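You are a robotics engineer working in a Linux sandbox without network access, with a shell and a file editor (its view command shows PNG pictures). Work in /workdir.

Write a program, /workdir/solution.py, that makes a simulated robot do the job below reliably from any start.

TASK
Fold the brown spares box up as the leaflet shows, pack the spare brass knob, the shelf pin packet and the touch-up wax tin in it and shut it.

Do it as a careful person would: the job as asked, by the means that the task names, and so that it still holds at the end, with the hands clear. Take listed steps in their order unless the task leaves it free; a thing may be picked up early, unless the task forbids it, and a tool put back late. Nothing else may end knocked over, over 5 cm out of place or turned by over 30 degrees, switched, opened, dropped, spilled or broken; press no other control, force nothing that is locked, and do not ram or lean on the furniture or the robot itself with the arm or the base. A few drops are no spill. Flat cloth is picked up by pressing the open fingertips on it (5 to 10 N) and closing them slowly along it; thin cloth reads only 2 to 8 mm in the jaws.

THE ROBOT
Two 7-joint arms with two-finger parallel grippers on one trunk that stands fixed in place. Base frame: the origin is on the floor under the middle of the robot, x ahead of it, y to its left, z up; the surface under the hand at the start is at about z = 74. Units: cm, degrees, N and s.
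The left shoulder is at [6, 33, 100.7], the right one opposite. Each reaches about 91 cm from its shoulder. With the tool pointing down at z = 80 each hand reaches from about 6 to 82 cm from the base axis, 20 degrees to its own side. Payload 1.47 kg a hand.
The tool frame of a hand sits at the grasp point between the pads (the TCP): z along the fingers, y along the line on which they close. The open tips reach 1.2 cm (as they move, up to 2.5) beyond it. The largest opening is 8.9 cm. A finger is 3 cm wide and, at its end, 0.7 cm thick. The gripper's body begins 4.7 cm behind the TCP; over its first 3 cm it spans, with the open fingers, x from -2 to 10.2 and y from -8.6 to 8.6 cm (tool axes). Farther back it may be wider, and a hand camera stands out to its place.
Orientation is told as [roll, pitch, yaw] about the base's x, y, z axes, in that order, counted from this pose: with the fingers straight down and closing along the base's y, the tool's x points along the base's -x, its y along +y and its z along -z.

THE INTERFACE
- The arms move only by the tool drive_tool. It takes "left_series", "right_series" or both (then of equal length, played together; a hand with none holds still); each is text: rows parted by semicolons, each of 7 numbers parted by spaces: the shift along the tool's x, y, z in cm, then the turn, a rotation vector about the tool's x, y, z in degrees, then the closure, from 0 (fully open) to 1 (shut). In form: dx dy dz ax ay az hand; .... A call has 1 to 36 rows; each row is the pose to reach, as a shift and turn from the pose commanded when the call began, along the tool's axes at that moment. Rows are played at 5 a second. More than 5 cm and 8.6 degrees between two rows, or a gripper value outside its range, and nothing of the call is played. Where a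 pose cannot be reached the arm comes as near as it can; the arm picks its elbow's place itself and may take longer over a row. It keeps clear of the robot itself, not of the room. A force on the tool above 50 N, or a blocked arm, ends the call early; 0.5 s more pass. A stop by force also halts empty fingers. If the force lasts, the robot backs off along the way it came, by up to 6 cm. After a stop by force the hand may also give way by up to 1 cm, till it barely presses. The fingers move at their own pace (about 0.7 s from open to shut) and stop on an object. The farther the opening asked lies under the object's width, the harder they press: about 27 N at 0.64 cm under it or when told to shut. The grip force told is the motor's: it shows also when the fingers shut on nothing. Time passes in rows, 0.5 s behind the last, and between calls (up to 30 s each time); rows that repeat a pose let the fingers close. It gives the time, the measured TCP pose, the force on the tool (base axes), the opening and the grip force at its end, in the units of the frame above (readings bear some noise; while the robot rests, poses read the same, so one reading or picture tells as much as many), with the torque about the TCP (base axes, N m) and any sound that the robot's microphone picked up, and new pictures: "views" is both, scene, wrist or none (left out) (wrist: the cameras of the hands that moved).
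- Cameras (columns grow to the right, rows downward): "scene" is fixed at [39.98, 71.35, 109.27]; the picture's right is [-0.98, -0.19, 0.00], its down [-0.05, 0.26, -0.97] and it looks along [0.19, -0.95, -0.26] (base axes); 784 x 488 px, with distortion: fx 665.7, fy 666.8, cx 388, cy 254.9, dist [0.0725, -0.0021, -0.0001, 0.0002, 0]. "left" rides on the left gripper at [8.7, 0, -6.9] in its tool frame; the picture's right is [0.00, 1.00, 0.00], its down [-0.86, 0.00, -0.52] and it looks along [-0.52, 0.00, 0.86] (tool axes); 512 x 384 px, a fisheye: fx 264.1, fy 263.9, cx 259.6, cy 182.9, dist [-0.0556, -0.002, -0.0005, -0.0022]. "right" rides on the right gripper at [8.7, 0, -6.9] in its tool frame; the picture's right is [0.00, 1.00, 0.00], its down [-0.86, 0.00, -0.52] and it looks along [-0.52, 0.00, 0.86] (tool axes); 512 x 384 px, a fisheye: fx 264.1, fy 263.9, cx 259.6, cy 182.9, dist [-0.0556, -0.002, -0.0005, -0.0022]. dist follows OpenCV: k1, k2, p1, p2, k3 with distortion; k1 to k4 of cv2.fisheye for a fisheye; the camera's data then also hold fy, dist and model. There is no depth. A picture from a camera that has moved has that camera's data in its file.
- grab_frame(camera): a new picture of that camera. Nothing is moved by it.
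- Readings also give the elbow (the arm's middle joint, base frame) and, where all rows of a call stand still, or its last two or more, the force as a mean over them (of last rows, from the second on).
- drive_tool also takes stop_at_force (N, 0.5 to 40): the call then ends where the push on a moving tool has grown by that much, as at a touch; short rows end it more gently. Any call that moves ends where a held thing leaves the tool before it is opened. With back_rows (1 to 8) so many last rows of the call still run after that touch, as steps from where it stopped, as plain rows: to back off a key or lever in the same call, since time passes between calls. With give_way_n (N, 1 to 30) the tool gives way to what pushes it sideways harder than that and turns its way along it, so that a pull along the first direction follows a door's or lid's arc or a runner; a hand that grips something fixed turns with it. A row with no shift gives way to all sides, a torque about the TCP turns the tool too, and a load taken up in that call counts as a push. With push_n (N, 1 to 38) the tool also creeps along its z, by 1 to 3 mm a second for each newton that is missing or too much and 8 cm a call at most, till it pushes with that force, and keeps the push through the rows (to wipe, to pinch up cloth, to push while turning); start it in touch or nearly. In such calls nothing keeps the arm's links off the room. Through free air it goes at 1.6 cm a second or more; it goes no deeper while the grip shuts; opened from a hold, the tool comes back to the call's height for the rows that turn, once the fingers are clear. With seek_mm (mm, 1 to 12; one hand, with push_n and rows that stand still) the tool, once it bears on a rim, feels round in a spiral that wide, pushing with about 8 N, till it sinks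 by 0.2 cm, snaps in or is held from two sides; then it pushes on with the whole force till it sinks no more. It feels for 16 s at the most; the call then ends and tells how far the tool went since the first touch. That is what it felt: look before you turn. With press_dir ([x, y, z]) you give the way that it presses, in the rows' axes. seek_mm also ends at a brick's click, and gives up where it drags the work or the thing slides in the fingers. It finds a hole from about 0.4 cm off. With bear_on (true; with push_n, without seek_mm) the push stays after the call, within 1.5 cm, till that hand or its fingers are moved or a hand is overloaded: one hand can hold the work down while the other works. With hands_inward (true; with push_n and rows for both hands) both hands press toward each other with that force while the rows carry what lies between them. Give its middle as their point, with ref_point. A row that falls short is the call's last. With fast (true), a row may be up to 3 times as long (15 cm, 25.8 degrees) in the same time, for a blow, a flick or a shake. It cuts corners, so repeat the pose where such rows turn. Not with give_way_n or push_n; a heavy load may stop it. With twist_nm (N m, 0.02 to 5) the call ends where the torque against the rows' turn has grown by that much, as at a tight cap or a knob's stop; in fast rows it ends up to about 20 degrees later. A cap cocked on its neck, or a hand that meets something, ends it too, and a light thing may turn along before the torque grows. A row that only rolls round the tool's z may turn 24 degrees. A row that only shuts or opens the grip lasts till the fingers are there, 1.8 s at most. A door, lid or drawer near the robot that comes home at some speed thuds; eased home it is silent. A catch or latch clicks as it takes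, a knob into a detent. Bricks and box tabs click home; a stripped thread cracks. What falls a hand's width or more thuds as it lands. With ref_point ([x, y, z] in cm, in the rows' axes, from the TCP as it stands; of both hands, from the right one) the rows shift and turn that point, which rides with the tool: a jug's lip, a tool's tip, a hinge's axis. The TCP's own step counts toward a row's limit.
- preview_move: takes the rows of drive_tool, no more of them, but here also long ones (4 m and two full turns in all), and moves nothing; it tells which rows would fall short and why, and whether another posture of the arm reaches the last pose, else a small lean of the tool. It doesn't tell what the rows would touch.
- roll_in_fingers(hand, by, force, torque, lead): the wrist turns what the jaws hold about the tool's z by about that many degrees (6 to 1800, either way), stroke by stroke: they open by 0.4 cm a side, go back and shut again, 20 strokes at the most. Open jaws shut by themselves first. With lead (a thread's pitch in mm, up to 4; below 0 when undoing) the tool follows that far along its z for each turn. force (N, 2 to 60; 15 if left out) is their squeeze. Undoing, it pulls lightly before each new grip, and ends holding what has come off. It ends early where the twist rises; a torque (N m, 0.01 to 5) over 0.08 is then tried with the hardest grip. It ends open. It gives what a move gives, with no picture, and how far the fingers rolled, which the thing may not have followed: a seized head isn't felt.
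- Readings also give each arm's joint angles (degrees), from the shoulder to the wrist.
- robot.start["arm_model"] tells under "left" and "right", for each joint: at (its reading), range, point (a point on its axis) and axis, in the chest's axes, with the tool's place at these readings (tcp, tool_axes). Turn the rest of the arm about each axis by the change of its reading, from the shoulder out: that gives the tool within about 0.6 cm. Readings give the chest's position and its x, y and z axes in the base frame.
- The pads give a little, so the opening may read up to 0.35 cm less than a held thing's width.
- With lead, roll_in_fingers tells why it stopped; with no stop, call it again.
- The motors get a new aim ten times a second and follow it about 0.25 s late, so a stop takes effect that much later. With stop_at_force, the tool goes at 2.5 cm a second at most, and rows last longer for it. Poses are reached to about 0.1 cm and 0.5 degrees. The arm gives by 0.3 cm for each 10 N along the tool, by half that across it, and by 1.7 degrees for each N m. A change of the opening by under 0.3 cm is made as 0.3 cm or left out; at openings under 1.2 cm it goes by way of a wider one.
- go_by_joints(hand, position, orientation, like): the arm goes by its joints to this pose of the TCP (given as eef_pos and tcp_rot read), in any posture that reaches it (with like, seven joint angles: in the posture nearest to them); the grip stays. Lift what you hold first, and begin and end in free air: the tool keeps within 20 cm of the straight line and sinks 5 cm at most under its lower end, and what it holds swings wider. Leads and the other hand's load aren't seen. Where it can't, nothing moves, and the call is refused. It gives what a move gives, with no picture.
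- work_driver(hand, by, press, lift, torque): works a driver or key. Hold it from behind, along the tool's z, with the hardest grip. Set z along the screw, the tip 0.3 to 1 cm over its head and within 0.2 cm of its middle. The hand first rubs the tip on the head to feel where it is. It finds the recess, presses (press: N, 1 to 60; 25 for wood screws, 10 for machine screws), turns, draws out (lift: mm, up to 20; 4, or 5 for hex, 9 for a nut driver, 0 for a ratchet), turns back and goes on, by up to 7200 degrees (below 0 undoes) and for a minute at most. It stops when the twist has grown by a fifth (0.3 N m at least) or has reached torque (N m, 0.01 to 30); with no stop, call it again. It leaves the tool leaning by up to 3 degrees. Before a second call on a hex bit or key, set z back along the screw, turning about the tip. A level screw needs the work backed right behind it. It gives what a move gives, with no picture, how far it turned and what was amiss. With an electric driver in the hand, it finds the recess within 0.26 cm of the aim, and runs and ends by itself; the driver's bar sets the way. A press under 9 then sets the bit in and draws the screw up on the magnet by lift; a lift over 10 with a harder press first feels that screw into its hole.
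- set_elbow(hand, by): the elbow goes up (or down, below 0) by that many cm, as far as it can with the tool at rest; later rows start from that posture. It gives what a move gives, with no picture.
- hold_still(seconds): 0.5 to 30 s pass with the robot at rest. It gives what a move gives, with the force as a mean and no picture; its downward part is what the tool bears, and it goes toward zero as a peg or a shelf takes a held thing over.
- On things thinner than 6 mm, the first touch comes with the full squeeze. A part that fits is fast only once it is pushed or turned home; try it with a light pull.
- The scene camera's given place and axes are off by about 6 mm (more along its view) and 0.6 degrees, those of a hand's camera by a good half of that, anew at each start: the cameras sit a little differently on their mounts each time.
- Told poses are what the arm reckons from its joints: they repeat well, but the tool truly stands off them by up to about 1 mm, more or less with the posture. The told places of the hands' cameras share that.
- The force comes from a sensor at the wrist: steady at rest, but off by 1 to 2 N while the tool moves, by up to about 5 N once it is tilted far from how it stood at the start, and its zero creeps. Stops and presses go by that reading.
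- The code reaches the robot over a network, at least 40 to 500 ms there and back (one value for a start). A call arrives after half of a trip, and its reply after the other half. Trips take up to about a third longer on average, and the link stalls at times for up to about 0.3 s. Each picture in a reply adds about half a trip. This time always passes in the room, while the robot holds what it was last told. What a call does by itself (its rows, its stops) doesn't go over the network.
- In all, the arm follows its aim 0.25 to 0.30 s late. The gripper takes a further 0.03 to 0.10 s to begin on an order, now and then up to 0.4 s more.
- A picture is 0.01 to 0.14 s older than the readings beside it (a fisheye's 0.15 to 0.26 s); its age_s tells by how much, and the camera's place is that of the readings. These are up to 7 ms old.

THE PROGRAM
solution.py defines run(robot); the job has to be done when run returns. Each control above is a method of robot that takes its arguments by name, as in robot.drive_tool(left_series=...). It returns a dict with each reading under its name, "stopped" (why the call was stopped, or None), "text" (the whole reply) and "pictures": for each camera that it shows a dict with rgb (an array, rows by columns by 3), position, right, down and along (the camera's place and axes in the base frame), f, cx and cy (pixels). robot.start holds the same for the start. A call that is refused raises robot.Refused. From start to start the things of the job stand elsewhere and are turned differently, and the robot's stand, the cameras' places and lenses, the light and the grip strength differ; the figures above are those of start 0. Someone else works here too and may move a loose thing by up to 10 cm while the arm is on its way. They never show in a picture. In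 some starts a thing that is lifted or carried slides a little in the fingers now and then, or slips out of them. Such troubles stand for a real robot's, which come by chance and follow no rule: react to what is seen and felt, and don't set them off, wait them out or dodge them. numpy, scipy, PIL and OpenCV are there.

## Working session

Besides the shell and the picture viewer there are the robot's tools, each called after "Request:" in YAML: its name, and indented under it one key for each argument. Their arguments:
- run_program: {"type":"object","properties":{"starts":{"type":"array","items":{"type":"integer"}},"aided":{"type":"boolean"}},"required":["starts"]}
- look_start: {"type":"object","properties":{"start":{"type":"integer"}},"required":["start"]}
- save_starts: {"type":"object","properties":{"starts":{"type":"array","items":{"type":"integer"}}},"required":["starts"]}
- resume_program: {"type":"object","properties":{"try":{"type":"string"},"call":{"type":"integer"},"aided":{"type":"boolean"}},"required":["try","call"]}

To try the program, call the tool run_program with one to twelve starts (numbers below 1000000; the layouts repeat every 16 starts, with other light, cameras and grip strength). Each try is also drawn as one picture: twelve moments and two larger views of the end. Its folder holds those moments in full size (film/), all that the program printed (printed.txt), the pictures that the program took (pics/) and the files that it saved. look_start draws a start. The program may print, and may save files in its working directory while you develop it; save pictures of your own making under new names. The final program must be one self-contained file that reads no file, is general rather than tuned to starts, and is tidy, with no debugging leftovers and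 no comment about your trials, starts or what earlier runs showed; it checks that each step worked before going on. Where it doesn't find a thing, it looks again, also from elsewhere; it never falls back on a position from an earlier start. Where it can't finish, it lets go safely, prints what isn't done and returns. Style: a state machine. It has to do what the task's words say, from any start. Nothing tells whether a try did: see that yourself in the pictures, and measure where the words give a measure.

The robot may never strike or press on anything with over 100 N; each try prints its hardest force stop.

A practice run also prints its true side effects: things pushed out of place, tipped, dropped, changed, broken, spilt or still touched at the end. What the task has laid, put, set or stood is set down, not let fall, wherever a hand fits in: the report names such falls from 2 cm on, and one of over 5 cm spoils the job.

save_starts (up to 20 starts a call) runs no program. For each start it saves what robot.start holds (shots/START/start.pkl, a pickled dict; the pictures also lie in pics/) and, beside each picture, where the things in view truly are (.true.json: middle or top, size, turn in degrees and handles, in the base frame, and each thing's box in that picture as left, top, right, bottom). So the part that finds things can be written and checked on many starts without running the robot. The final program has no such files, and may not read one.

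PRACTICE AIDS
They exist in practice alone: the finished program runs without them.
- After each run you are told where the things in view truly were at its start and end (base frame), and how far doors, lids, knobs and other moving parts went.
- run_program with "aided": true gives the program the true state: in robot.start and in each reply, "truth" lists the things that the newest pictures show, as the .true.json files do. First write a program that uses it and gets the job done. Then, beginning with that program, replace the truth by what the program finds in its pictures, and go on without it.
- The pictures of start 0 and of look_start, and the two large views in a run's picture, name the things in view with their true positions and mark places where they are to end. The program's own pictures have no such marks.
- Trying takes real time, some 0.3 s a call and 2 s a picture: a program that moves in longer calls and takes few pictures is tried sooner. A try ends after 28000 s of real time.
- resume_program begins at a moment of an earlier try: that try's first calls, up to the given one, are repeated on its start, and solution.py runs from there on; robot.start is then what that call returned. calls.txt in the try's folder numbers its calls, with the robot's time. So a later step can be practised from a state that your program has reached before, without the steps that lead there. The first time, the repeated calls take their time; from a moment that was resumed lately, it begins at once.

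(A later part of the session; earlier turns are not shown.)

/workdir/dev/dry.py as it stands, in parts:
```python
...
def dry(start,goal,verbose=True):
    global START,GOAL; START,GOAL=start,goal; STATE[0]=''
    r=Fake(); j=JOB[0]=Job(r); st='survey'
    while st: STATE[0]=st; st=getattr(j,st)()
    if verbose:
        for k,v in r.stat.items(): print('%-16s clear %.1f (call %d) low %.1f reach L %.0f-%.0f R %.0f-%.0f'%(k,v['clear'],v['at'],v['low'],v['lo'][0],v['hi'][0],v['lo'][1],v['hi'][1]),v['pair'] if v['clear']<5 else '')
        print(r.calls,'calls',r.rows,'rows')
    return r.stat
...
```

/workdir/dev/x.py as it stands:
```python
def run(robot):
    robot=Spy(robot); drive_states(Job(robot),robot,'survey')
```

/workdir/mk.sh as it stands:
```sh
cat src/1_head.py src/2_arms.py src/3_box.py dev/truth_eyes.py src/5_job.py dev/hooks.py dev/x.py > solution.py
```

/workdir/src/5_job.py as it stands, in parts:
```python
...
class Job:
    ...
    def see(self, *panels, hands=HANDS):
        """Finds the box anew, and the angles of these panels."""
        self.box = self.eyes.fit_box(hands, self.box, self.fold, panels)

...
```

Request:
run_program:
  starts: [0,1,4,5,9,13]
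  aided: true

```text
start 0: the program ran to its end; ended at 52 s after 41 calls; force stops 0; side effects: none; picture: runs/039_start0/film.png
truly, at the start (base frame, cm): brown spares box middle [60.2, -16.4, 74.1], turned 159.0 degrees; spare brass knob middle [55.8, 15.2, 75.8], turned -113.0 degrees; brown spares box inside top [60.2, -16.6, 74.3], turned 159.0 degrees; shelf pin packet middle [63.0, 12.1, 75.3], turned -107.0 degrees; touch-up wax tin middle [70.2, 9.1, 75.3], turned -113.0 degrees; brown spares box right back ear middle [47.0, -21.6, 74.1], turned to 0.0 degrees (shut 90.0, open 0.0); brown spares box right side middle [50.3, -12.7, 74.1], turned to -0.0 degrees (shut 90.0, open 0.0); spares dish middle [63.0, 12.1, 74.7], turned -113.0 degrees; brown spares box right lid wing middle [44.7, -30.8, 74.1], turned to 0.0 degrees (shut 90.0, open 0.0); brown spares box right front ear middle [53.8, -3.6, 74.1], turned to -0.0 degrees (shut 90.0, open 0.0); brown spares box back wall middle [56.8, -25.4, 74.1], turned to -0.0 degrees (shut 90.0, open 0.0); brown spares box lid middle [53.7, -33.9, 74.1], turned to -0.0 degrees (shut 90.0, open 0.0); brown spares box front wall middle [63.6, -7.5, 74.1], turned to -0.0 degrees (shut 90.0, open 0.0); brown spares box inner wall middle [65.5, -2.4, 74.1], turned to 0.0 degrees (shut 90.0, open 0.0); brown spares box wall top middle [64.6, -4.9, 74.1], turned to -0.0 degrees (shut 90.0, open 0.0); brown spares box lid flap middle [50.6, -41.9, 74.1], turned to 0.0 degrees (shut 90.0, open 0.0)
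truly, at the end (base frame, cm): brown spares box middle [55.9, -16.7, 74.2], turned 177.0 degrees; spare brass knob middle [55.8, 15.2, 75.8], turned -113.0 degrees; brown spares box inside top [55.9, -16.8, 74.3], turned 177.0 degrees; shelf pin packet middle [63.0, 12.1, 75.3], turned -107.0 degrees; touch-up wax tin middle [70.2, 9.1, 75.3], turned -113.0 degrees; brown spares box lid flap middle [54.4, -43.8, 74.2], turned to -0.0 degrees (shut 90.0, open 0.0); brown spares box right front ear middle [45.9, -6.3, 74.2], turned to 0.0 degrees (shut 90.0, open 0.0); brown spares box lid middle [54.9, -35.3, 74.2], turned to 0.0 degrees (shut 90.0, open 0.0); brown spares box right lid wing middle [45.4, -35.0, 74.2], turned to 0.0 degrees (shut 90.0, open 0.0); brown spares box right side middle [45.4, -16.1, 74.2], turned to 0.0 degrees (shut 90.0, open 0.0); brown spares box wall top middle [56.6, -4.4, 74.2], turned to -0.0 degrees (shut 90.0, open 0.0); brown spares box inner wall middle [56.8, -1.7, 74.2], turned to -0.0 degrees (shut 90.0, open 0.0); brown spares box front wall middle [56.5, -7.1, 74.2], turned to 0.0 degrees (shut 90.0, open 0.0); brown spares box left lid wing middle [64.4, -36.1, 74.2], turned to -0.0 degrees (shut 90.0, open 0.0); brown spares box back wall middle [55.4, -26.2, 74.2], turned to -0.0 degrees (shut 90.0, open 0.0); brown spares box right back ear middle [44.9, -25.6, 74.2], turned to 0.0 degrees (shut 90.0, open 0.0)
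truly, parts that move: brown spares box right back ear turns from 90 (shut) to 0 (open) degrees: 0 at the start, 0 to 0 on the way, 0 at the end; brown spares box right side turns from 90 (shut) to 0 (open) degrees: -0 at the start, -0 to -0 on the way, 0 at the end; brown spares box right lid wing turns from 90 (shut) to 0 (open) degrees: 0 at the start, 0 to 0 on the way, 0 at the end; brown spares box right front ear turns from 90 (shut) to 0 (open) degrees: -0 at the start, -0 to -0 on the way, 0 at the end; brown spares box back wall turns from 90 (shut) to 0 (open) degrees: -0 at the start, -0 to -0 on the way, -0 at the end; brown spares box lid turns from 90 (shut) to 0 (open) degrees: -0 at the start, -0 to -0 on the way, 0 at the end; brown spares box front wall turns from 90 (shut) to 0 (open) degrees: -0 at the start, -0 to -0 on the way, 0 at the end; brown spares box inner wall turns from 90 (shut) to 0 (open) degrees: 0 at the start, 0 to 0 on the way, -0 at the end
FAILED slide_blank call 21 the blank did not follow the hands
FAILED slide_blank call 41 the blank did not follow the hands

start 1: the program ran to its end; ended at 308 s after 189 calls; force stops 0; side effects: spares box front is still touched; spares box inner is still touched; spares box right back ear is still touched; spares box left back ear is still touched; picture: runs/039_start1/film.png
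truly, at the start (base frame, cm): brown spares box middle [45.5, -24.7, 74.1], turned -162.0 degrees; spare brass knob middle [49.7, 21.9, 75.8], turned -147.0 degrees; brown spares box inside top [45.6, -24.8, 74.3], turned -162.0 degrees; shelf pin packet middle [54.0, 15.3, 75.3], turned -141.0 degrees; touch-up wax tin middle [58.2, 8.8, 75.3], turned -147.0 degrees; brown spares box front wall middle [42.6, -15.5, 74.1], turned to -0.0 degrees (shut 90.0, open 0.0); brown spares box wall top middle [41.8, -12.9, 74.1], turned to -0.0 degrees (shut 90.0, open 0.0); spares dish middle [54.0, 15.3, 74.7], turned -147.0 degrees; brown spares box inner wall middle [41.0, -10.4, 74.1], turned to 0.0 degrees (shut 90.0, open 0.0); brown spares box right front ear middle [32.5, -18.6, 74.1], turned to -0.0 degrees (shut 90.0, open 0.0); brown spares box left front ear middle [52.6, -12.2, 74.1], turned to -0.0 degrees (shut 90.0, open 0.0); brown spares box right side middle [35.5, -27.9, 74.1], turned to -0.0 degrees (shut 90.0, open 0.0); brown spares box left side middle [55.6, -21.4, 74.1], turned to -0.0 degrees (shut 90.0, open 0.0); brown spares box back wall middle [48.5, -33.8, 74.1], turned to -0.0 degrees (shut 90.0, open 0.0); brown spares box right back ear middle [38.4, -37.0, 74.1], turned to 0.0 degrees (shut 90.0, open 0.0); brown spares box left back ear middle [58.5, -30.5, 74.1], turned to 0.0 degrees (shut 90.0, open 0.0)
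truly, at the end (base frame, cm): brown spares box middle [46.9, -20.4, 74.3], turned -172.0 degrees; spare brass knob middle [49.7, 21.9, 75.8], turned -147.0 degrees; brown spares box inside top [46.9, -20.6, 74.4], turned -172.0 degrees; shelf pin packet middle [54.0, 15.3, 75.3], turned -141.0 degrees; touch-up wax tin middle [58.2, 8.8, 75.3], turned -147.0 degrees; brown spares box wall top middle [45.9, -13.7, 79.2], turned to 88.2 degrees (shut 90.0, open 0.0); brown spares box inner wall middle [46.0, -14.7, 77.0], turned to 74.9 degrees (shut 90.0, open 0.0); brown spares box front wall middle [45.8, -13.3, 76.8], turned to 88.6 degrees (shut 90.0, open 0.0); brown spares box back wall middle [48.3, -29.9, 74.1], turned to 1.1 degrees (shut 90.0, open 0.0); brown spares box left front ear middle [51.0, -12.9, 76.7], turned to 89.6 degrees (shut 90.0, open 0.0); brown spares box left back ear middle [53.2, -26.4, 76.5], turned to 91.5 degrees (shut 90.0, open 0.0); brown spares box right back ear middle [42.6, -27.9, 76.5], turned to 91.8 degrees (shut 90.0, open 0.0); brown spares box right side middle [38.9, -21.6, 76.7], turned to 91.6 degrees (shut 90.0, open 0.0); brown spares box left side middle [54.9, -19.3, 76.7], turned to 91.6 degrees (shut 90.0, open 0.0); brown spares box lid middle [49.6, -38.8, 74.2], turned to -0.0 degrees (shut 90.0, open 0.0); brown spares box left lid wing middle [59.1, -37.7, 74.2], turned to 0.0 degrees (shut 90.0, open 0.0)
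truly, parts that move: brown spares box front wall turns from 90 (shut) to 0 (open) degrees: -0 at the start, -0.1 to 93 on the way, 88.6 at the end; brown spares box wall top turns from 90 (shut) to 0 (open) degrees: -0 at the start, -0 to 98.1 on the way, 88.2 at the end; brown spares box inner wall turns from 90 (shut) to 0 (open) degrees: 0 at the start, 0 to 74.9 on the way, 74.9 at the end; brown spares box right front ear turns from 90 (shut) to 0 (open) degrees: -0 at the start, -13.3 to 147.6 on the way, 89.6 at the end; brown spares box left front ear turns from 90 (shut) to 0 (open) degrees: -0 at the start, -12.3 to 147.2 on the way, 89.6 at the end; brown spares box right side turns from 90 (shut) to 0 (open) degrees: -0 at the start, -0 to 142.8 on the way, 91.6 at the end; brown spares box left side turns from 90 (shut) to 0 (open) degrees: -0 at the start, -0 to 142.4 on the way, 91.6 at the end; brown spares box back wall turns from 90 (shut) to 0 (open) degrees: -0 at the start, -0.6 to 1.2 on the way, 1.1 at the end
FAILED roll_front call 189 the inner wall did not come flat to the front wall

start 4: the program ran to its end; ended at 67 s after 43 calls; force stops 0; side effects: none; picture: runs/039_start4/film.png
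truly, at the start (base frame, cm): brown spares box middle [59.5, -12.4, 74.1], turned -144.0 degrees; spare brass knob middle [64.6, 25.1, 75.8], turned 132.0 degrees; brown spares box inside top [59.6, -12.5, 74.3], turned -144.0 degrees; shelf pin packet middle [58.8, 19.9, 75.3], turned 138.0 degrees; touch-up wax tin middle [53.0, 14.7, 75.3], turned 132.0 degrees; brown spares box right front ear middle [45.3, -10.6, 74.1], turned to -0.0 degrees (shut 90.0, open 0.0); brown spares box right side middle [50.9, -18.5, 74.1], turned to -0.0 degrees (shut 90.0, open 0.0); brown spares box front wall middle [53.9, -4.6, 74.1], turned to -0.0 degrees (shut 90.0, open 0.0); brown spares box wall top middle [52.3, -2.4, 74.1], turned to -0.0 degrees (shut 90.0, open 0.0); brown spares box inner wall middle [50.7, -0.2, 74.1], turned to 0.0 degrees (shut 90.0, open 0.0); spares dish middle [58.8, 19.9, 74.7], turned 132.0 degrees; brown spares box right back ear middle [56.5, -26.2, 74.1], turned to 0.0 degrees (shut 90.0, open 0.0); brown spares box left front ear middle [62.4, 1.7, 74.1], turned to -0.0 degrees (shut 90.0, open 0.0); brown spares box back wall middle [65.1, -20.1, 74.1], turned to -0.0 degrees (shut 90.0, open 0.0); brown spares box left side middle [68.1, -6.2, 74.1], turned to -0.0 degrees (shut 90.0, open 0.0); brown spares box right lid wing middle [62.8, -33.3, 74.1], turned to 0.0 degrees (shut 90.0, open 0.0)
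truly, at the end (base frame, cm): brown spares box middle [53.1, -15.1, 74.2], turned -166.0 degrees; spare brass knob middle [64.6, 25.1, 75.8], turned 132.0 degrees; brown spares box inside top [53.1, -15.2, 74.3], turned -166.0 degrees; shelf pin packet middle [58.8, 19.9, 75.3], turned 138.0 degrees; touch-up wax tin middle [53.0, 14.7, 75.3], turned 132.0 degrees; brown spares box right front ear middle [40.5, -8.1, 74.2], turned to 0.0 degrees (shut 90.0, open 0.0); brown spares box inner wall middle [49.5, -0.5, 74.2], turned to -0.0 degrees (shut 90.0, open 0.0); brown spares box wall top middle [50.2, -3.1, 74.2], turned to -0.0 degrees (shut 90.0, open 0.0); brown spares box front wall middle [50.8, -5.7, 74.2], turned to 0.0 degrees (shut 90.0, open 0.0); brown spares box lid flap middle [59.4, -41.5, 74.1], turned to 0.0 degrees (shut 90.0, open 0.0); brown spares box right lid wing middle [48.3, -35.7, 74.2], turned to 0.0 degrees (shut 90.0, open 0.0); brown spares box right side middle [42.8, -17.5, 74.2], turned to 0.0 degrees (shut 90.0, open 0.0); brown spares box lid middle [57.4, -33.2, 74.1], turned to 0.0 degrees (shut 90.0, open 0.0); brown spares box left front ear middle [61.0, -3.1, 74.2], turned to 0.0 degrees (shut 90.0, open 0.0); brown spares box right back ear middle [45.0, -26.8, 74.2], turned to 0.0 degrees (shut 90.0, open 0.0); brown spares box left lid wing middle [66.7, -31.2, 74.2], turned to 0.0 degrees (shut 90.0, open 0.0)
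truly, parts that move: brown spares box right front ear turns from 90 (shut) to 0 (open) degrees: -0 at the start, -0 to -0 on the way, 0 at the end; brown spares box right side turns from 90 (shut) to 0 (open) degrees: -0 at the start, -0 to -0 on the way, 0 at the end; brown spares box front wall turns from 90 (shut) to 0 (open) degrees: -0 at the start, -0 to -0 on the way, 0 at the end; brown spares box wall top turns from 90 (shut) to 0 (open) degrees: -0 at the start, -0 to -0 on the way, -0 at the end; brown spares box inner wall turns from 90 (shut) to 0 (open) degrees: 0 at the start, 0 to 0 on the way, -0 at the end; brown spares box right back ear turns from 90 (shut) to 0 (open) degrees: 0 at the start, 0 to 0 on the way, 0 at the end; brown spares box left front ear turns from 90 (shut) to 0 (open) degrees: -0 at the start, -0 to -0 on the way, 0 at the end; brown spares box back wall turns from 90 (shut) to 0 (open) degrees: -0 at the start, -0 to -0 on the way, -0 at the end
FAILED slide_blank call 22 the blank did not follow the hands
FAILED slide_blank call 43 the blank did not follow the hands

start 5: the program ran to its end; ended at 392 s after 230 calls; force stops 0; side effects: spares box front is still touched; spares box roll is still touched; spares box inner is still touched; spares box right back ear is still touched; spares box left back ear is still touched; picture: runs/039_start5/film.png
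truly, at the start (base frame, cm): brown spares box middle [53.1, 1.3, 74.1], turned -151.0 degrees; spare brass knob middle [58.5, 37.2, 75.8], turned -162.0 degrees; brown spares box inside top [53.2, 1.2, 74.3], turned -151.0 degrees; shelf pin packet middle [60.9, 29.7, 75.3], turned -156.0 degrees; touch-up wax tin middle [63.3, 22.3, 75.3], turned -162.0 degrees; brown spares box right side middle [43.9, -3.8, 74.1], turned to -0.0 degrees (shut 90.0, open 0.0); brown spares box right back ear middle [48.5, -12.1, 74.1], turned to 0.0 degrees (shut 90.0, open 0.0); brown spares box right front ear middle [39.2, 4.8, 74.1], turned to -0.0 degrees (shut 90.0, open 0.0); brown spares box back wall middle [57.8, -7.1, 74.1], turned to -0.0 degrees (shut 90.0, open 0.0); brown spares box front wall middle [48.5, 9.7, 74.1], turned to -0.0 degrees (shut 90.0, open 0.0); brown spares box wall top middle [47.2, 12.1, 74.1], turned to -0.0 degrees (shut 90.0, open 0.0); brown spares box right lid wing middle [53.9, -19.8, 74.1], turned to 0.0 degrees (shut 90.0, open 0.0); brown spares box inner wall middle [45.9, 14.5, 74.1], turned to 0.0 degrees (shut 90.0, open 0.0); brown spares box lid middle [62.1, -15.0, 74.1], turned to 0.0 degrees (shut 90.0, open 0.0); brown spares box left side middle [62.4, 6.4, 74.1], turned to -0.0 degrees (shut 90.0, open 0.0); brown spares box left back ear middle [67.0, -1.9, 74.1], turned to 0.0 degrees (shut 90.0, open 0.0)
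truly, at the end (base frame, cm): brown spares box middle [48.7, -6.6, 74.1], turned -171.0 degrees; spare brass knob middle [58.5, 37.2, 75.8], turned -162.0 degrees; brown spares box inside top [48.8, -6.8, 74.3], turned -171.0 degrees; shelf pin packet middle [60.9, 29.7, 75.3], turned -156.0 degrees; touch-up wax tin middle [63.3, 22.3, 75.3], turned -162.0 degrees; brown spares box wall top middle [47.5, 1.3, 79.2], turned to 5.5 degrees (shut 90.0, open 0.0); brown spares box front wall middle [47.6, 0.9, 76.5], turned to 79.8 degrees (shut 90.0, open 0.0); brown spares box inner wall middle [47.7, 0.3, 81.7], turned to 30.1 degrees (shut 90.0, open 0.0); brown spares box back wall middle [50.2, -16.1, 74.1], turned to 0.0 degrees (shut 90.0, open 0.0); brown spares box left back ear middle [55.1, -11.8, 76.5], turned to 106.6 degrees (shut 90.0, open 0.0); brown spares box left front ear middle [52.8, 0.9, 76.5], turned to 89.4 degrees (shut 90.0, open 0.0); brown spares box right back ear middle [44.2, -13.4, 76.5], turned to 107.9 degrees (shut 90.0, open 0.0); brown spares box right front ear middle [42.6, -0.6, 76.5], turned to 89.4 degrees (shut 90.0, open 0.0); brown spares box left side middle [56.7, -5.4, 76.6], turned to 92.0 degrees (shut 90.0, open 0.0); brown spares box right side middle [40.8, -7.8, 76.6], turned to 92.0 degrees (shut 90.0, open 0.0); brown spares box lid middle [51.5, -25.1, 74.2], turned to -0.0 degrees (shut 90.0, open 0.0)
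truly, parts that move: brown spares box right side turns from 90 (shut) to 0 (open) degrees: -0 at the start, -0 to 142.6 on the way, 92 at the end; brown spares box right back ear turns from 90 (shut) to 0 (open) degrees: 0 at the start, -13.1 to 152.2 on the way, 107.9 at the end; brown spares box right front ear turns from 90 (shut) to 0 (open) degrees: -0 at the start, -12.8 to 145.9 on the way, 89.4 at the end; brown spares box back wall turns from 90 (shut) to 0 (open) degrees: -0 at the start, -0.6 to 0.2 on the way, 0 at the end; brown spares box front wall turns from 90 (shut) to 0 (open) degrees: -0 at the start, -0 to 81.2 on the way, 79.8 at the end; brown spares box wall top turns from 90 (shut) to 0 (open) degrees: -0 at the start, -0 to 16 on the way, 5.5 at the end; brown spares box right lid wing turns from 90 (shut) to 0 (open) degrees: 0 at the start, 0 to 0 on the way, 0 at the end; brown spares box inner wall turns from 90 (shut) to 0 (open) degrees: 0 at the start, 0 to 71.8 on the way, 30.1 at the end
FAILED slide_blank call 22 the blank did not follow the hands
FAILED raise_front call 181 the front wall stands at 0 degrees
FAILED roll_front call 230 the inner wall did not come flat to the front wall

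start 9: the program crashed; ended at 6 s after 6 calls; force stops 0; side effects: none; picture: runs/039_start9/film.png
truly, at the start (base frame, cm): brown spares box middle [64.3, -5.3, 74.1], turned -174.0 degrees; spare brass knob middle [72.8, 30.0, 75.8], turned -114.0 degrees; brown spares box inside top [64.3, -5.5, 74.3], turned -174.0 degrees; shelf pin packet middle [80.0, 26.9, 75.3], turned -108.0 degrees; touch-up wax tin middle [87.1, 23.7, 75.3], turned -114.0 degrees; brown spares box right back ear middle [54.8, -15.9, 74.1], turned to 0.0 degrees (shut 90.0, open 0.0); brown spares box right side middle [53.8, -6.4, 74.1], turned to -0.0 degrees (shut 90.0, open 0.0); brown spares box right lid wing middle [56.8, -25.1, 74.1], turned to 0.0 degrees (shut 90.0, open 0.0); brown spares box right front ear middle [52.8, 3.3, 74.1], turned to -0.0 degrees (shut 90.0, open 0.0); brown spares box back wall middle [65.3, -14.8, 74.1], turned to -0.0 degrees (shut 90.0, open 0.0); brown spares box lid middle [66.2, -23.8, 74.1], turned to 0.0 degrees (shut 90.0, open 0.0); brown spares box front wall middle [63.3, 4.2, 74.1], turned to -0.0 degrees (shut 90.0, open 0.0); brown spares box wall top middle [63.0, 7.0, 74.1], turned to -0.0 degrees (shut 90.0, open 0.0); brown spares box lid flap middle [67.2, -32.4, 74.1], turned to 0.0 degrees (shut 90.0, open 0.0); brown spares box inner wall middle [62.7, 9.6, 74.1], turned to 0.0 degrees (shut 90.0, open 0.0); brown spares box left back ear middle [75.8, -13.6, 74.1], turned to 0.0 degrees (shut 90.0, open 0.0)
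truly, at the end (base frame, cm): brown spares box middle [64.3, -5.3, 74.1], turned -174.0 degrees; spare brass knob middle [72.8, 30.0, 75.8], turned -114.0 degrees; brown spares box inside top [64.3, -5.5, 74.3], turned -174.0 degrees; shelf pin packet middle [80.0, 26.9, 75.3], turned -108.0 degrees; touch-up wax tin middle [87.1, 23.7, 75.3], turned -114.0 degrees; brown spares box right back ear middle [54.8, -15.9, 74.1], turned to 0.0 degrees (shut 90.0, open 0.0); brown spares box right lid wing middle [56.8, -25.1, 74.1], turned to 0.0 degrees (shut 90.0, open 0.0); brown spares box right side middle [53.8, -6.4, 74.1], turned to -0.0 degrees (shut 90.0, open 0.0); brown spares box right front ear middle [52.8, 3.3, 74.1], turned to -0.0 degrees (shut 90.0, open 0.0); brown spares box inner wall middle [62.7, 9.6, 74.1], turned to 0.0 degrees (shut 90.0, open 0.0); brown spares box lid middle [66.2, -23.8, 74.1], turned to 0.0 degrees (shut 90.0, open 0.0); brown spares box back wall middle [65.3, -14.8, 74.1], turned to -0.0 degrees (shut 90.0, open 0.0); brown spares box wall top middle [63.0, 7.0, 74.1], turned to -0.0 degrees (shut 90.0, open 0.0); brown spares box lid flap middle [67.2, -32.4, 74.1], turned to 0.0 degrees (shut 90.0, open 0.0); brown spares box front wall middle [63.3, 4.2, 74.1], turned to -0.0 degrees (shut 90.0, open 0.0); brown spares box left lid wing middle [75.7, -23.1, 74.1], turned to 0.0 degrees (shut 90.0, open 0.0)
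truly, parts that move: brown spares box right back ear turns from 90 (shut) to 0 (open) degrees: 0 at the start, 0 to 0 on the way, 0 at the end; brown spares box right side turns from 90 (shut) to 0 (open) degrees: -0 at the start, -0 to -0 on the way, -0 at the end; brown spares box right lid wing turns from 90 (shut) to 0 (open) degrees: 0 at the start, 0 to 0 on the way, 0 at the end; brown spares box right front ear turns from 90 (shut) to 0 (open) degrees: -0 at the start, -0 to -0 on the way, -0 at the end; brown spares box back wall turns from 90 (shut) to 0 (open) degrees: -0 at the start, -0 to -0 on the way, -0 at the end; brown spares box lid turns from 90 (shut) to 0 (open) degrees: 0 at the start, 0 to 0 on the way, 0 at the end; brown spares box front wall turns from 90 (shut) to 0 (open) degrees: -0 at the start, -0 to -0 on the way, -0 at the end; brown spares box wall top turns from 90 (shut) to 0 (open) degrees: -0 at the start, -0 to -0 on the way, -0 at the end
Traceback (most recent call last):
  File "solution.py", line 1044, in run
    robot=Spy(robot); drive_states(Job(robot),robot,'survey')
                      ~~~~~~~~~~~~^^^^^^^^^^^^^^^^^^^^^^^^^^^
  File "solution.py", line 1035, in drive_states
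    try: nxt=getattr(job,state)()
             ~~~~~~~~~~~~~~~~~~^^
  File "solution.py", line 432, in slide_blank
    goal, ends = self.eyes.plan_slide(self.box)
                 ~~~~~~~~~~~~~~~~~~~~^^^^^^^^^^
  File "solution.py", line 335, in plan_slide
    d=s.tr.T['spares dish']; D=Frame(*d['centre'][:2],d['yaw']); pts=D.to_base([(x,y,0) for x in np.linspace(-5.5,5.5,12) for y in np.linspace(-12.5,12.5,26)])
      ~~~~~~^^^^^^^^^^^^^^^
KeyError: 'spares dish'

start 13: the program ran to its end; ended at 333 s after 189 calls; force stops 0; side effects: spares box front is still touched; spares box inner is still touched; spares box right back ear is still touched; spares box left back ear is still touched; picture: runs/039_start13/film.png
truly, at the start (base frame, cm): brown spares box middle [54.3, -2.6, 74.1], turned 160.0 degrees; spare brass knob middle [38.4, 24.5, 75.8], turned -95.0 degrees; brown spares box inside top [54.2, -2.7, 74.3], turned 160.0 degrees; shelf pin packet middle [46.2, 23.8, 75.3], turned -89.0 degrees; touch-up wax tin middle [54.0, 23.1, 75.3], turned -95.0 degrees; brown spares box right back ear middle [41.1, -7.9, 74.1], turned to 0.0 degrees (shut 90.0, open 0.0); brown spares box back wall middle [51.0, -11.6, 74.1], turned to -0.0 degrees (shut 90.0, open 0.0); brown spares box right side middle [44.4, 1.1, 74.1], turned to -0.0 degrees (shut 90.0, open 0.0); brown spares box right lid wing middle [38.8, -17.0, 74.1], turned to 0.0 degrees (shut 90.0, open 0.0); brown spares box lid middle [47.8, -20.0, 74.1], turned to 0.0 degrees (shut 90.0, open 0.0); brown spares box left back ear middle [60.9, -15.1, 74.1], turned to 0.0 degrees (shut 90.0, open 0.0); brown spares box left lid wing middle [56.7, -23.6, 74.1], turned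 to 0.0 degrees (shut 90.0, open 0.0); brown spares box left side middle [64.2, -6.2, 74.1], turned to -0.0 degrees (shut 90.0, open 0.0); brown spares box lid flap middle [44.9, -28.1, 74.1], turned to 0.0 degrees (shut 90.0, open 0.0); brown spares box right front ear middle [47.7, 10.2, 74.1], turned to -0.0 degrees (shut 90.0, open 0.0); brown spares box front wall middle [57.6, 6.4, 74.1], turned to -0.0 degrees (shut 90.0, open 0.0)
truly, at the end (base frame, cm): brown spares box middle [46.5, -7.2, 74.2], turned -172.0 degrees; spare brass knob middle [38.4, 24.5, 75.8], turned -95.0 degrees; brown spares box inside top [46.6, -7.4, 74.3], turned -172.0 degrees; shelf pin packet middle [46.2, 23.8, 75.3], turned -89.0 degrees; touch-up wax tin middle [54.0, 23.1, 75.3], turned -95.0 degrees; brown spares box wall top middle [45.6, -0.4, 79.1], turned to 85.4 degrees (shut 90.0, open 0.0); brown spares box inner wall middle [45.7, -1.4, 76.8], turned to 79.1 degrees (shut 90.0, open 0.0); brown spares box front wall middle [45.5, -0.1, 76.6], turned to 88.6 degrees (shut 90.0, open 0.0); brown spares box back wall middle [47.9, -16.7, 74.2], turned to 0.4 degrees (shut 90.0, open 0.0); brown spares box left front ear middle [50.7, 0.3, 76.5], turned to 89.6 degrees (shut 90.0, open 0.0); brown spares box left back ear middle [52.8, -13.1, 76.5], turned to 92.9 degrees (shut 90.0, open 0.0); brown spares box right back ear middle [42.2, -14.6, 76.5], turned to 93.8 degrees (shut 90.0, open 0.0); brown spares box left side middle [54.6, -6.1, 76.6], turned to 91.6 degrees (shut 90.0, open 0.0); brown spares box right side middle [38.5, -8.4, 76.6], turned to 91.6 degrees (shut 90.0, open 0.0); brown spares box lid middle [49.2, -25.7, 74.2], turned to -0.1 degrees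 (shut 90.0, open 0.0); brown spares box left lid wing middle [58.6, -24.6, 74.2], turned to 0.0 degrees (shut 90.0, open 0.0)
truly, parts that move: brown spares box right back ear turns from 90 (shut) to 0 (open) degrees: 0 at the start, -15.4 to 151.8 on the way, 93.8 at the end; brown spares box back wall turns from 90 (shut) to 0 (open) degrees: -0 at the start, -0.8 to 1.7 on the way, 0.4 at the end; brown spares box right side turns from 90 (shut) to 0 (open) degrees: -0 at the start, -0 to 143.7 on the way, 91.6 at the end; brown spares box right lid wing turns from 90 (shut) to 0 (open) degrees: 0 at the start, 0 to 0 on the way, 0 at the end; brown spares box lid turns from 90 (shut) to 0 (open) degrees: 0 at the start, -0.2 to 0.6 on the way, -0.1 at the end; brown spares box left back ear turns from 90 (shut) to 0 (open) degrees: 0 at the start, -13.3 to 151.9 on the way, 92.9 at the end; brown spares box left lid wing turns from 90 (shut) to 0 (open) degrees: 0 at the start, 0 to 0 on the way, 0 at the end; brown spares box left side turns from 90 (shut) to 0 (open) degrees: -0 at the start, -0 to 142.8 on the way, 91.6 at the end
FAILED roll_front call 189 the inner wall did not come flat to the front wall
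```

```bash
cd /workdir
for s in 0 4 5; do echo "#### $s"; awk '/== slide/,/== calibrate/' runs/039_start$s/log.txt | grep -v '   q' | cut -c1-200; done; echo; awk '/== calibrate/,0' runs/039_start1/log.txt | cut -c1-170
```

```text
#### 0
== slide_blank call 6 t 0 15:57:18
  see  box=(60.2 -16.4 159.4) 
slide -0.20 0.16 0.09 (-0.12 -1.11 3.00) (0.46 2.20 2.90) 
slide -0.39 0.16 0.09 (-1.47 -0.75 3.00) (2.12 -0.75 4.60) 
slide -0.59 0.16 0.09 (-0.63 0.35 0.50) (2.36 -0.59 5.00) 
carried (-0.20 0.11 0.30) (2.18 -0.40 4.30) 
  see  box=(58.5 -16.6 170.6) 
FAILED the blank did not follow the hands
== slide_blank call 28 t 0 15:58:45
  see  box=(58.5 -16.6 170.6) 
slide -0.20 0.13 0.08 (-0.04 -2.24 2.80) (0.46 1.50 2.90) 
slide -0.38 0.13 0.08 (-1.32 -1.48 3.90) (1.53 -0.51 3.50) 
carried (-0.01 -0.30 -0.20) (1.10 0.05 3.50) 
  see  box=(55.9 -16.7 176.8) 
FAILED the blank did not follow the hands
#### 4
== slide_blank call 6 t 0 15:57:20
  see  box=(59.5 -12.4 215.7) 
slide -0.20 0.03 0.13 (-0.03 -2.44 3.70) (0.48 1.01 2.70) 
slide -0.39 0.03 0.13 (-0.51 1.18 2.40) (-1.27 -0.69 4.70) 
slide -0.59 0.03 0.13 (-1.16 0.32 3.30) (-0.96 -1.46 5.40) 
slide -0.79 0.03 0.13 (-1.34 0.90 3.20) (0.91 -0.51 0.00) 
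carried (0.10 -0.01 -0.50) (0.68 -0.25 0.50) 
  see  box=(55.6 -13.9 204.8) 
FAILED the blank did not follow the hands
== slide_blank call 29 t 0 15:59:12
  see  box=(55.6 -13.9 204.8) 
slide -0.20 0.03 0.12 (-0.45 -1.22 2.90) (0.16 2.02 3.00) 
slide -0.39 0.03 0.12 (-0.55 1.55 2.20) (-1.52 0.18 3.40) 
slide -0.59 0.03 0.12 (-0.59 1.14 2.40) (-1.82 0.57 4.50) 
carried (-1.36 0.61 2.50) (0.64 0.45 -0.10) 
  see  box=(53.1 -15.1 193.6) 
FAILED the blank did not follow the hands
#### 5
== slide_blank call 6 t 0 15:56:50
  see  box=(53.1 1.3 208.8) 
slide -0.20 0.11 0.11 (0.61 -2.84 5.30) (-0.10 3.14 -0.40) 
slide -0.33 0.11 0.11 (0.59 -2.74 5.90) (-0.26 -0.11 0.00) 
slide -0.53 0.11 0.11 (0.61 -2.16 6.00) (-0.06 -0.19 -0.40) 
slide -0.73 0.11 0.11 (1.23 -2.16 6.30) (-0.40 -0.54 -0.10) 
carried (1.39 -1.51 4.90) (0.06 -0.51 -0.30) 
  see  box=(52.4 -2.5 194.5) 
FAILED the blank did not follow the hands
== slide_blank call 29 t 0 15:58:41
  see  box=(52.4 -2.5 194.5) 
slide -0.20 0.11 0.11 (0.35 -2.26 3.60) (-0.35 1.43 2.70) 
slide -0.38 0.11 0.11 (-1.16 -0.18 4.20) (-2.21 -0.89 4.50) 
carried (-1.78 -0.46 4.90) (-2.40 -0.57 5.20) 
  see  box=(48.4 -5.8 189.5) 
== calibrate call 42 t 0 15:59:44

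== calibrate call 20 t 0 15:57:50
   q left [ -17   -8   15   44  -31   34 -123] [ 41  62  68 135  31  81  64]
   q right [ -49  -11  -39  100    0   47 -175] [ 37  27  46 136  28  65  -8]
== start_sides call 34 t 47.6 15:58:45
  see  box=(47.1 -21.1 189.2) 
level 0.21 0.22 
steer 0 (4.42 0.40 2.10) (-4.65 0.05 -0.10) (14.60 0.02 0.20) (-14.29 0.03 0.25) 
steer 0 (11.00 -0.87 4.10) (-11.89 0.41 -0.30) (14.74 0.06 0.21) (-14.13 0.16 0.47) 
steer 0 (16.96 0.29 3.00) (-18.38 0.35 0.00) (14.90 0.09 0.22) (-13.94 0.18 0.44) 
steer 0 (23.07 -1.41 5.40) (-25.02 0.61 1.00) (14.97 0.12 0.23) (-13.87 0.11 0.50) 
steer 4 (24.26 0.32 0.00) (-24.79 0.78 0.50) (15.12 -0.09 0.24) (-13.74 0.10 0.58) 
steer 8 (24.89 -0.80 1.00) (-24.94 1.11 1.30) (15.04 -0.02 0.88) (-13.67 -0.01 0.91) 
steer 13 (25.55 -0.50 1.80) (-24.89 0.80 2.20) (14.95 0.02 1.36) (-13.56 -0.02 1.44) 
steer 18 (25.37 -1.58 4.40) (-24.15 0.98 3.50) (14.77 0.03 1.87) (-13.47 -0.02 1.78) 
steer 24 (25.09 -3.97 8.30) (-23.23 0.43 6.10) (14.53 0.08 2.38) (-13.24 -0.04 2.32) 
steer 31 (23.76 -5.27 12.80) (-20.92 0.96 8.30) (14.08 0.09 3.11) (-12.98 -0.03 2.82) 
steer 38 (22.11 -6.12 17.80) (-20.14 1.34 11.40) (13.53 0.10 3.73) (-12.57 -0.04 3.32) 
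  see FS=19 NS=24 box=(47.5 -21.1 188.4) 
   q left [ -28   -4   28  113  -40    9 -104] [ 33  42  72 133  29  35 -81]
   q right [ -71   31   56   96  -31   42 -175] [ -39   59   68  110   -9   65 -146]
== fold_sides call 56 t 74.2 16:01:01
  see FS=19 NS=24 box=(47.5 -21.1 188.5) 
side (3.93 -2.81 8.70) (5.34 -2.89 2.85) FS=19 NBE=-14 NFE=-13 NS=143 box=(47.6 -21.1 188.5)
  see FS=19 NS=81 box=(47.6 -21.1 188.5) 
side (-3.39 -1.01 8.40) (-5.52 -2.95 2.76) FBE=-13 FFE=-12 FS=142 NS=81 box=(47.5 -21.1 188.8)
  see FS=81 NS=81 box=(47.5 -21.1 188.6) 
   q left [ -28   -4   28   81  -22   17 -103] [ 29  56  72 133  28  40 -12]
   q right [ -87   29   61  128  -17   37 -158] [ -70   39   83  132   -6   55 -157]
== fold_front_ears call 84 t 0 16:06:00
  see FS=81 NS=81 box=(47.5 -21.1 188.6) 
ear (0.66 -0.30 -0.10) FS=81 NFE=148 NS=90 box=(47.5 -21.1 188.7)
  see FS=81 NFE=86 NS=82 box=(47.5 -21.1 188.6) 
ear (0.06 0.40 1.30) FFE=147 FS=87 NFE=86 NS=82 box=(47.5 -21.1 188.7)
  see FFE=86 FS=81 NFE=86 NS=82 box=(47.5 -21.1 188.6) 
   q left [ -9  -1  29  93 -16   8 -45] [ 25  47  46 137  34  38  16]
   q right [ -71   39   62  132  -17   37 -158] [ -71   39   62  132  -17   38 -158]
== fold_back_ears call 106 t 164.4 16:09:00
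  see FFE=86 FS=81 NFE=86 NS=82 box=(47.3 -21.2 188.2) 
ear (-0.37 0.26 0.40) FFE=86 FS=81 NBE=152 NFE=86 NS=89 box=(47.3 -21.2 188.2)
  see FFE=86 FS=81 NBE=89 NFE=86 NS=82 box=(47.3 -21.2 188.3) 
ear (0.07 -0.21 -0.10) FBE=150 FFE=86 FS=88 NBE=89 NFE=86 NS=82 box=(47.3 -21.2 188.3)
  see FBE=88 FFE=86 FS=82 NBE=88 NFE=86 NS=82 box=(47.3 -21.2 188.2) 
   q left [ -9  -1  31 118  -1   8  16] [ 14  37  43 133  34  35  46]
   q right [-136   13   47   99  -17   30 -166] [-45  46 116 156  11  71 -31]
== raise_front call 135 t 219.8 16:12:57
  see FBE=88 FFE=86 FS=82 NBE=88 NFE=86 NS=82 box=(47.2 -20.9 188.6) 
edge (0.94 -7.12 5.10) (0.03 -17.20 -0.00) 
edge (-0.43 -7.52 -0.20) (0.00 -17.09 0.90) 
edge (-0.23 -2.19 -0.90) (0.07 -16.33 2.46) 
  see FBE=88 FFE=86 FS=81 FW=52 IW=2 NBE=88 NFE=86 NS=81 WT=16 box=(47.3 -21.0 188.5) 
   q left [-68  -2  35 115 -30  -8 -36] [  9  47 102 139  35  52  45]
   q right [-71   1  50 112   5  29 -31] [-48  25  62 137  26  68 -13]
== roll_front call 160 t 269.7 16:17:59
  see FBE=88 FFE=86 FS=81 FW=52 NBE=88 NFE=86 NS=81 WT=16 box=(47.0 -21.0 188.7) 
ears (0.20 -0.03 3.80) (-0.09 6.95 4.94) 
ears (0.23 0.17 7.10) (-0.06 6.95 4.14) FBE=88 FFE=89 FS=92 FW=52 NBE=90 NFE=89 NS=92 WT=16 box=(47.0 -21.0 188.7)
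  see FBE=90 FFE=89 FS=92 FW=52 NBE=93 NFE=89 NS=92 WT=16 box=(47.0 -21.0 188.7) 
roll (0.83 -0.53 4.70) FBE=97 FFE=90 FS=92 FW=90 IW=22 NBE=97 NFE=90 NS=92 WT=70 box=(47.0 -21.1 188.8)
roll 105 (0.54 0.22 4.70) (-0.06 -2.76 4.52) 6.09 
roll 120 (0.35 -0.36 3.00) (-0.11 -3.37 3.47) 3.99 
   >> 181 drive_tool ['stopped in row 2 (left hand): the held thing left the tool; the commanded pose is now the measured one']
roll 135 (-1.52 1.95 2.20) (-0.11 -4.09 2.71) 3.33 
roll 148 (-1.61 2.07 3.90) (-0.04 -4.52 2.29) 2.85 
   >> 184 drive_tool ['stopped in row 2 (left hand): the held thing left the tool; the commanded pose is now the measured one']
roll 160 (0.72 -1.22 -0.30) (0.06 -5.28 1.78) 2.19 
roll 170 (0.13 2.21 -0.40) (-0.01 -5.48 1.85) 2.07 
roll 180 (-0.17 2.86 0.50) (-0.02 -5.79 1.94) 1.95 
roll 186 (0.33 2.17 0.50) (-0.01 -6.01 2.03) 1.92 
rolled FBE=92 FFE=90 FS=92 FW=89 IW=75 NBE=92 NFE=90 NS=92 WT=88 box=(46.9 -20.4 188.4)
FAILED the inner wall did not come flat to the front wall
```

```bash
cd /workdir && ls && cat mk.sh && wc -l src/*.py dev/*.py && cat src/1_head.py
```

```text
dev
mk.sh
pics
runs
shots
solution.py
src
start0
v
cat src/1_head.py src/2_arms.py src/3_box.py dev/truth_eyes.py src/5_job.py dev/hooks.py dev/x.py > solution.py
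   102 src/1_head.py
   134 src/2_arms.py
    50 src/3_box.py
   660 src/5_job.py
    25 dev/base0.py
   102 dev/base1.py
   112 dev/base2.py
    37 dev/cam.py
    64 dev/dry.py
    35 dev/hooks.py
    28 dev/kin.py
   159 dev/steps.py
   159 dev/steps_v1.py
    15 dev/t.py
    23 dev/top.py
    61 dev/truth_eyes.py
     2 dev/x.py
  1768 total
"""Folds the spares box as its leaflet shows, packs the three spares in it and shuts it.

Units are cm, degrees and N. Most poses are given in the box frame: its origin lies on the
table under the middle of the box's floor, X points to the near side wall, Y to the lid, Z up.
"""
from collections import Counter, namedtuple

import cv2
import numpy as np
from scipy.spatial.transform import Rotation

HANDS = ('left', 'right')
X, Y, Z = np.eye(3)
TOOL_DOWN = np.diag([-1.0, 1.0, -1.0])
OPEN = 8.88
FINGER_HALF = 1.5       # half a finger's width
SHUT_HALF = 0.53        # half the thickness of the two shut fingertips
SHOULDER = {'left': np.array([6, 33, 100.7]), 'right': np.array([6, -33, 100.7])}
TABLE_Z = 74.0

Pose = namedtuple('Pose', 'p R gap')


class Setback(Exception):
    """A step did not work."""


# ---------------------------------------------------------------- geometry

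def cos(a):
    return np.cos(np.radians(a))


def sin(a):
    return np.sin(np.radians(a))


def unit(v):
    return np.asarray(v, float) / np.linalg.norm(v)


def turn(axis, angle):
    """Rotation matrix about a unit axis."""
    k = np.cross(np.eye(3), axis)
    return np.eye(3) + sin(angle) * k + (1 - cos(angle)) * k @ k


def angle_between(a, b):
    return np.degrees(np.arccos(np.clip((np.trace(a.T @ b) - 1) / 2, -1, 1)))


def wrap(angle, period=360):
    return (angle + period / 2) % period - period / 2


def attitude(yaw=0, lean=0, nod=0):
    """Tool axes with the fingers down and the camera at `yaw` from X; the hand then leans
    toward -Y by `lean` and toward X by `nod`."""
    return turn(Y, nod) @ turn(X, lean) @ turn(Z, yaw + 180) @ TOOL_DOWN


def tool_axes(x, z):
    return np.column_stack([x, np.cross(z, x), z])


def finger_toward(R, direction):
    """Which finger (+1 or -1 along the tool's y) lies toward a direction."""
    return 1 if R[:, 1] @ direction > 0 else -1


def tip_length(gap):
    """How far the fingertips reach beyond the TCP; they swing forward as they shut."""
    return np.sqrt(5.5 ** 2 - (3.5465 - (OPEN - gap) / 2) ** 2) - 3.0039


def wrist_reach(hand, tcp, R):
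    """How far the arm's wrist joint is from its shoulder with the tool in this pose."""
    flange = tcp - 24.6 * R[:, 2] - SHOULDER[hand]
    along = flange @ R[:, 2]
    return np.hypot(along, np.linalg.norm(flange - along * R[:, 2]) - 7.6)


class Frame:
    """A frame that lies on the table."""

    def __init__(self, x, y, yaw):
        self.x, self.y, self.yaw = x, y, yaw
        self.origin = np.array([x, y, TABLE_Z])
        self.axes = turn(Z, yaw)

    def to_base(self, points):
        return self.origin + np.asarray(points, float) @ self.axes.T

    def from_base(self, points):
        return (np.asarray(points, float) - self.origin) @ self.axes

    def pose(self, tip, R, gap=0, finger=0, dx=0, dy=0):
        """The tool pose that puts a point of the fingertips at `tip`: the middle between them,
        or the inner face of one finger, shifted by dx and dy along the tool's axes."""
        R = self.axes @ R
        return Pose(self.to_base(tip) - R @ [dx, finger * gap / 2 + dy, tip_length(gap)], R, gap)
```

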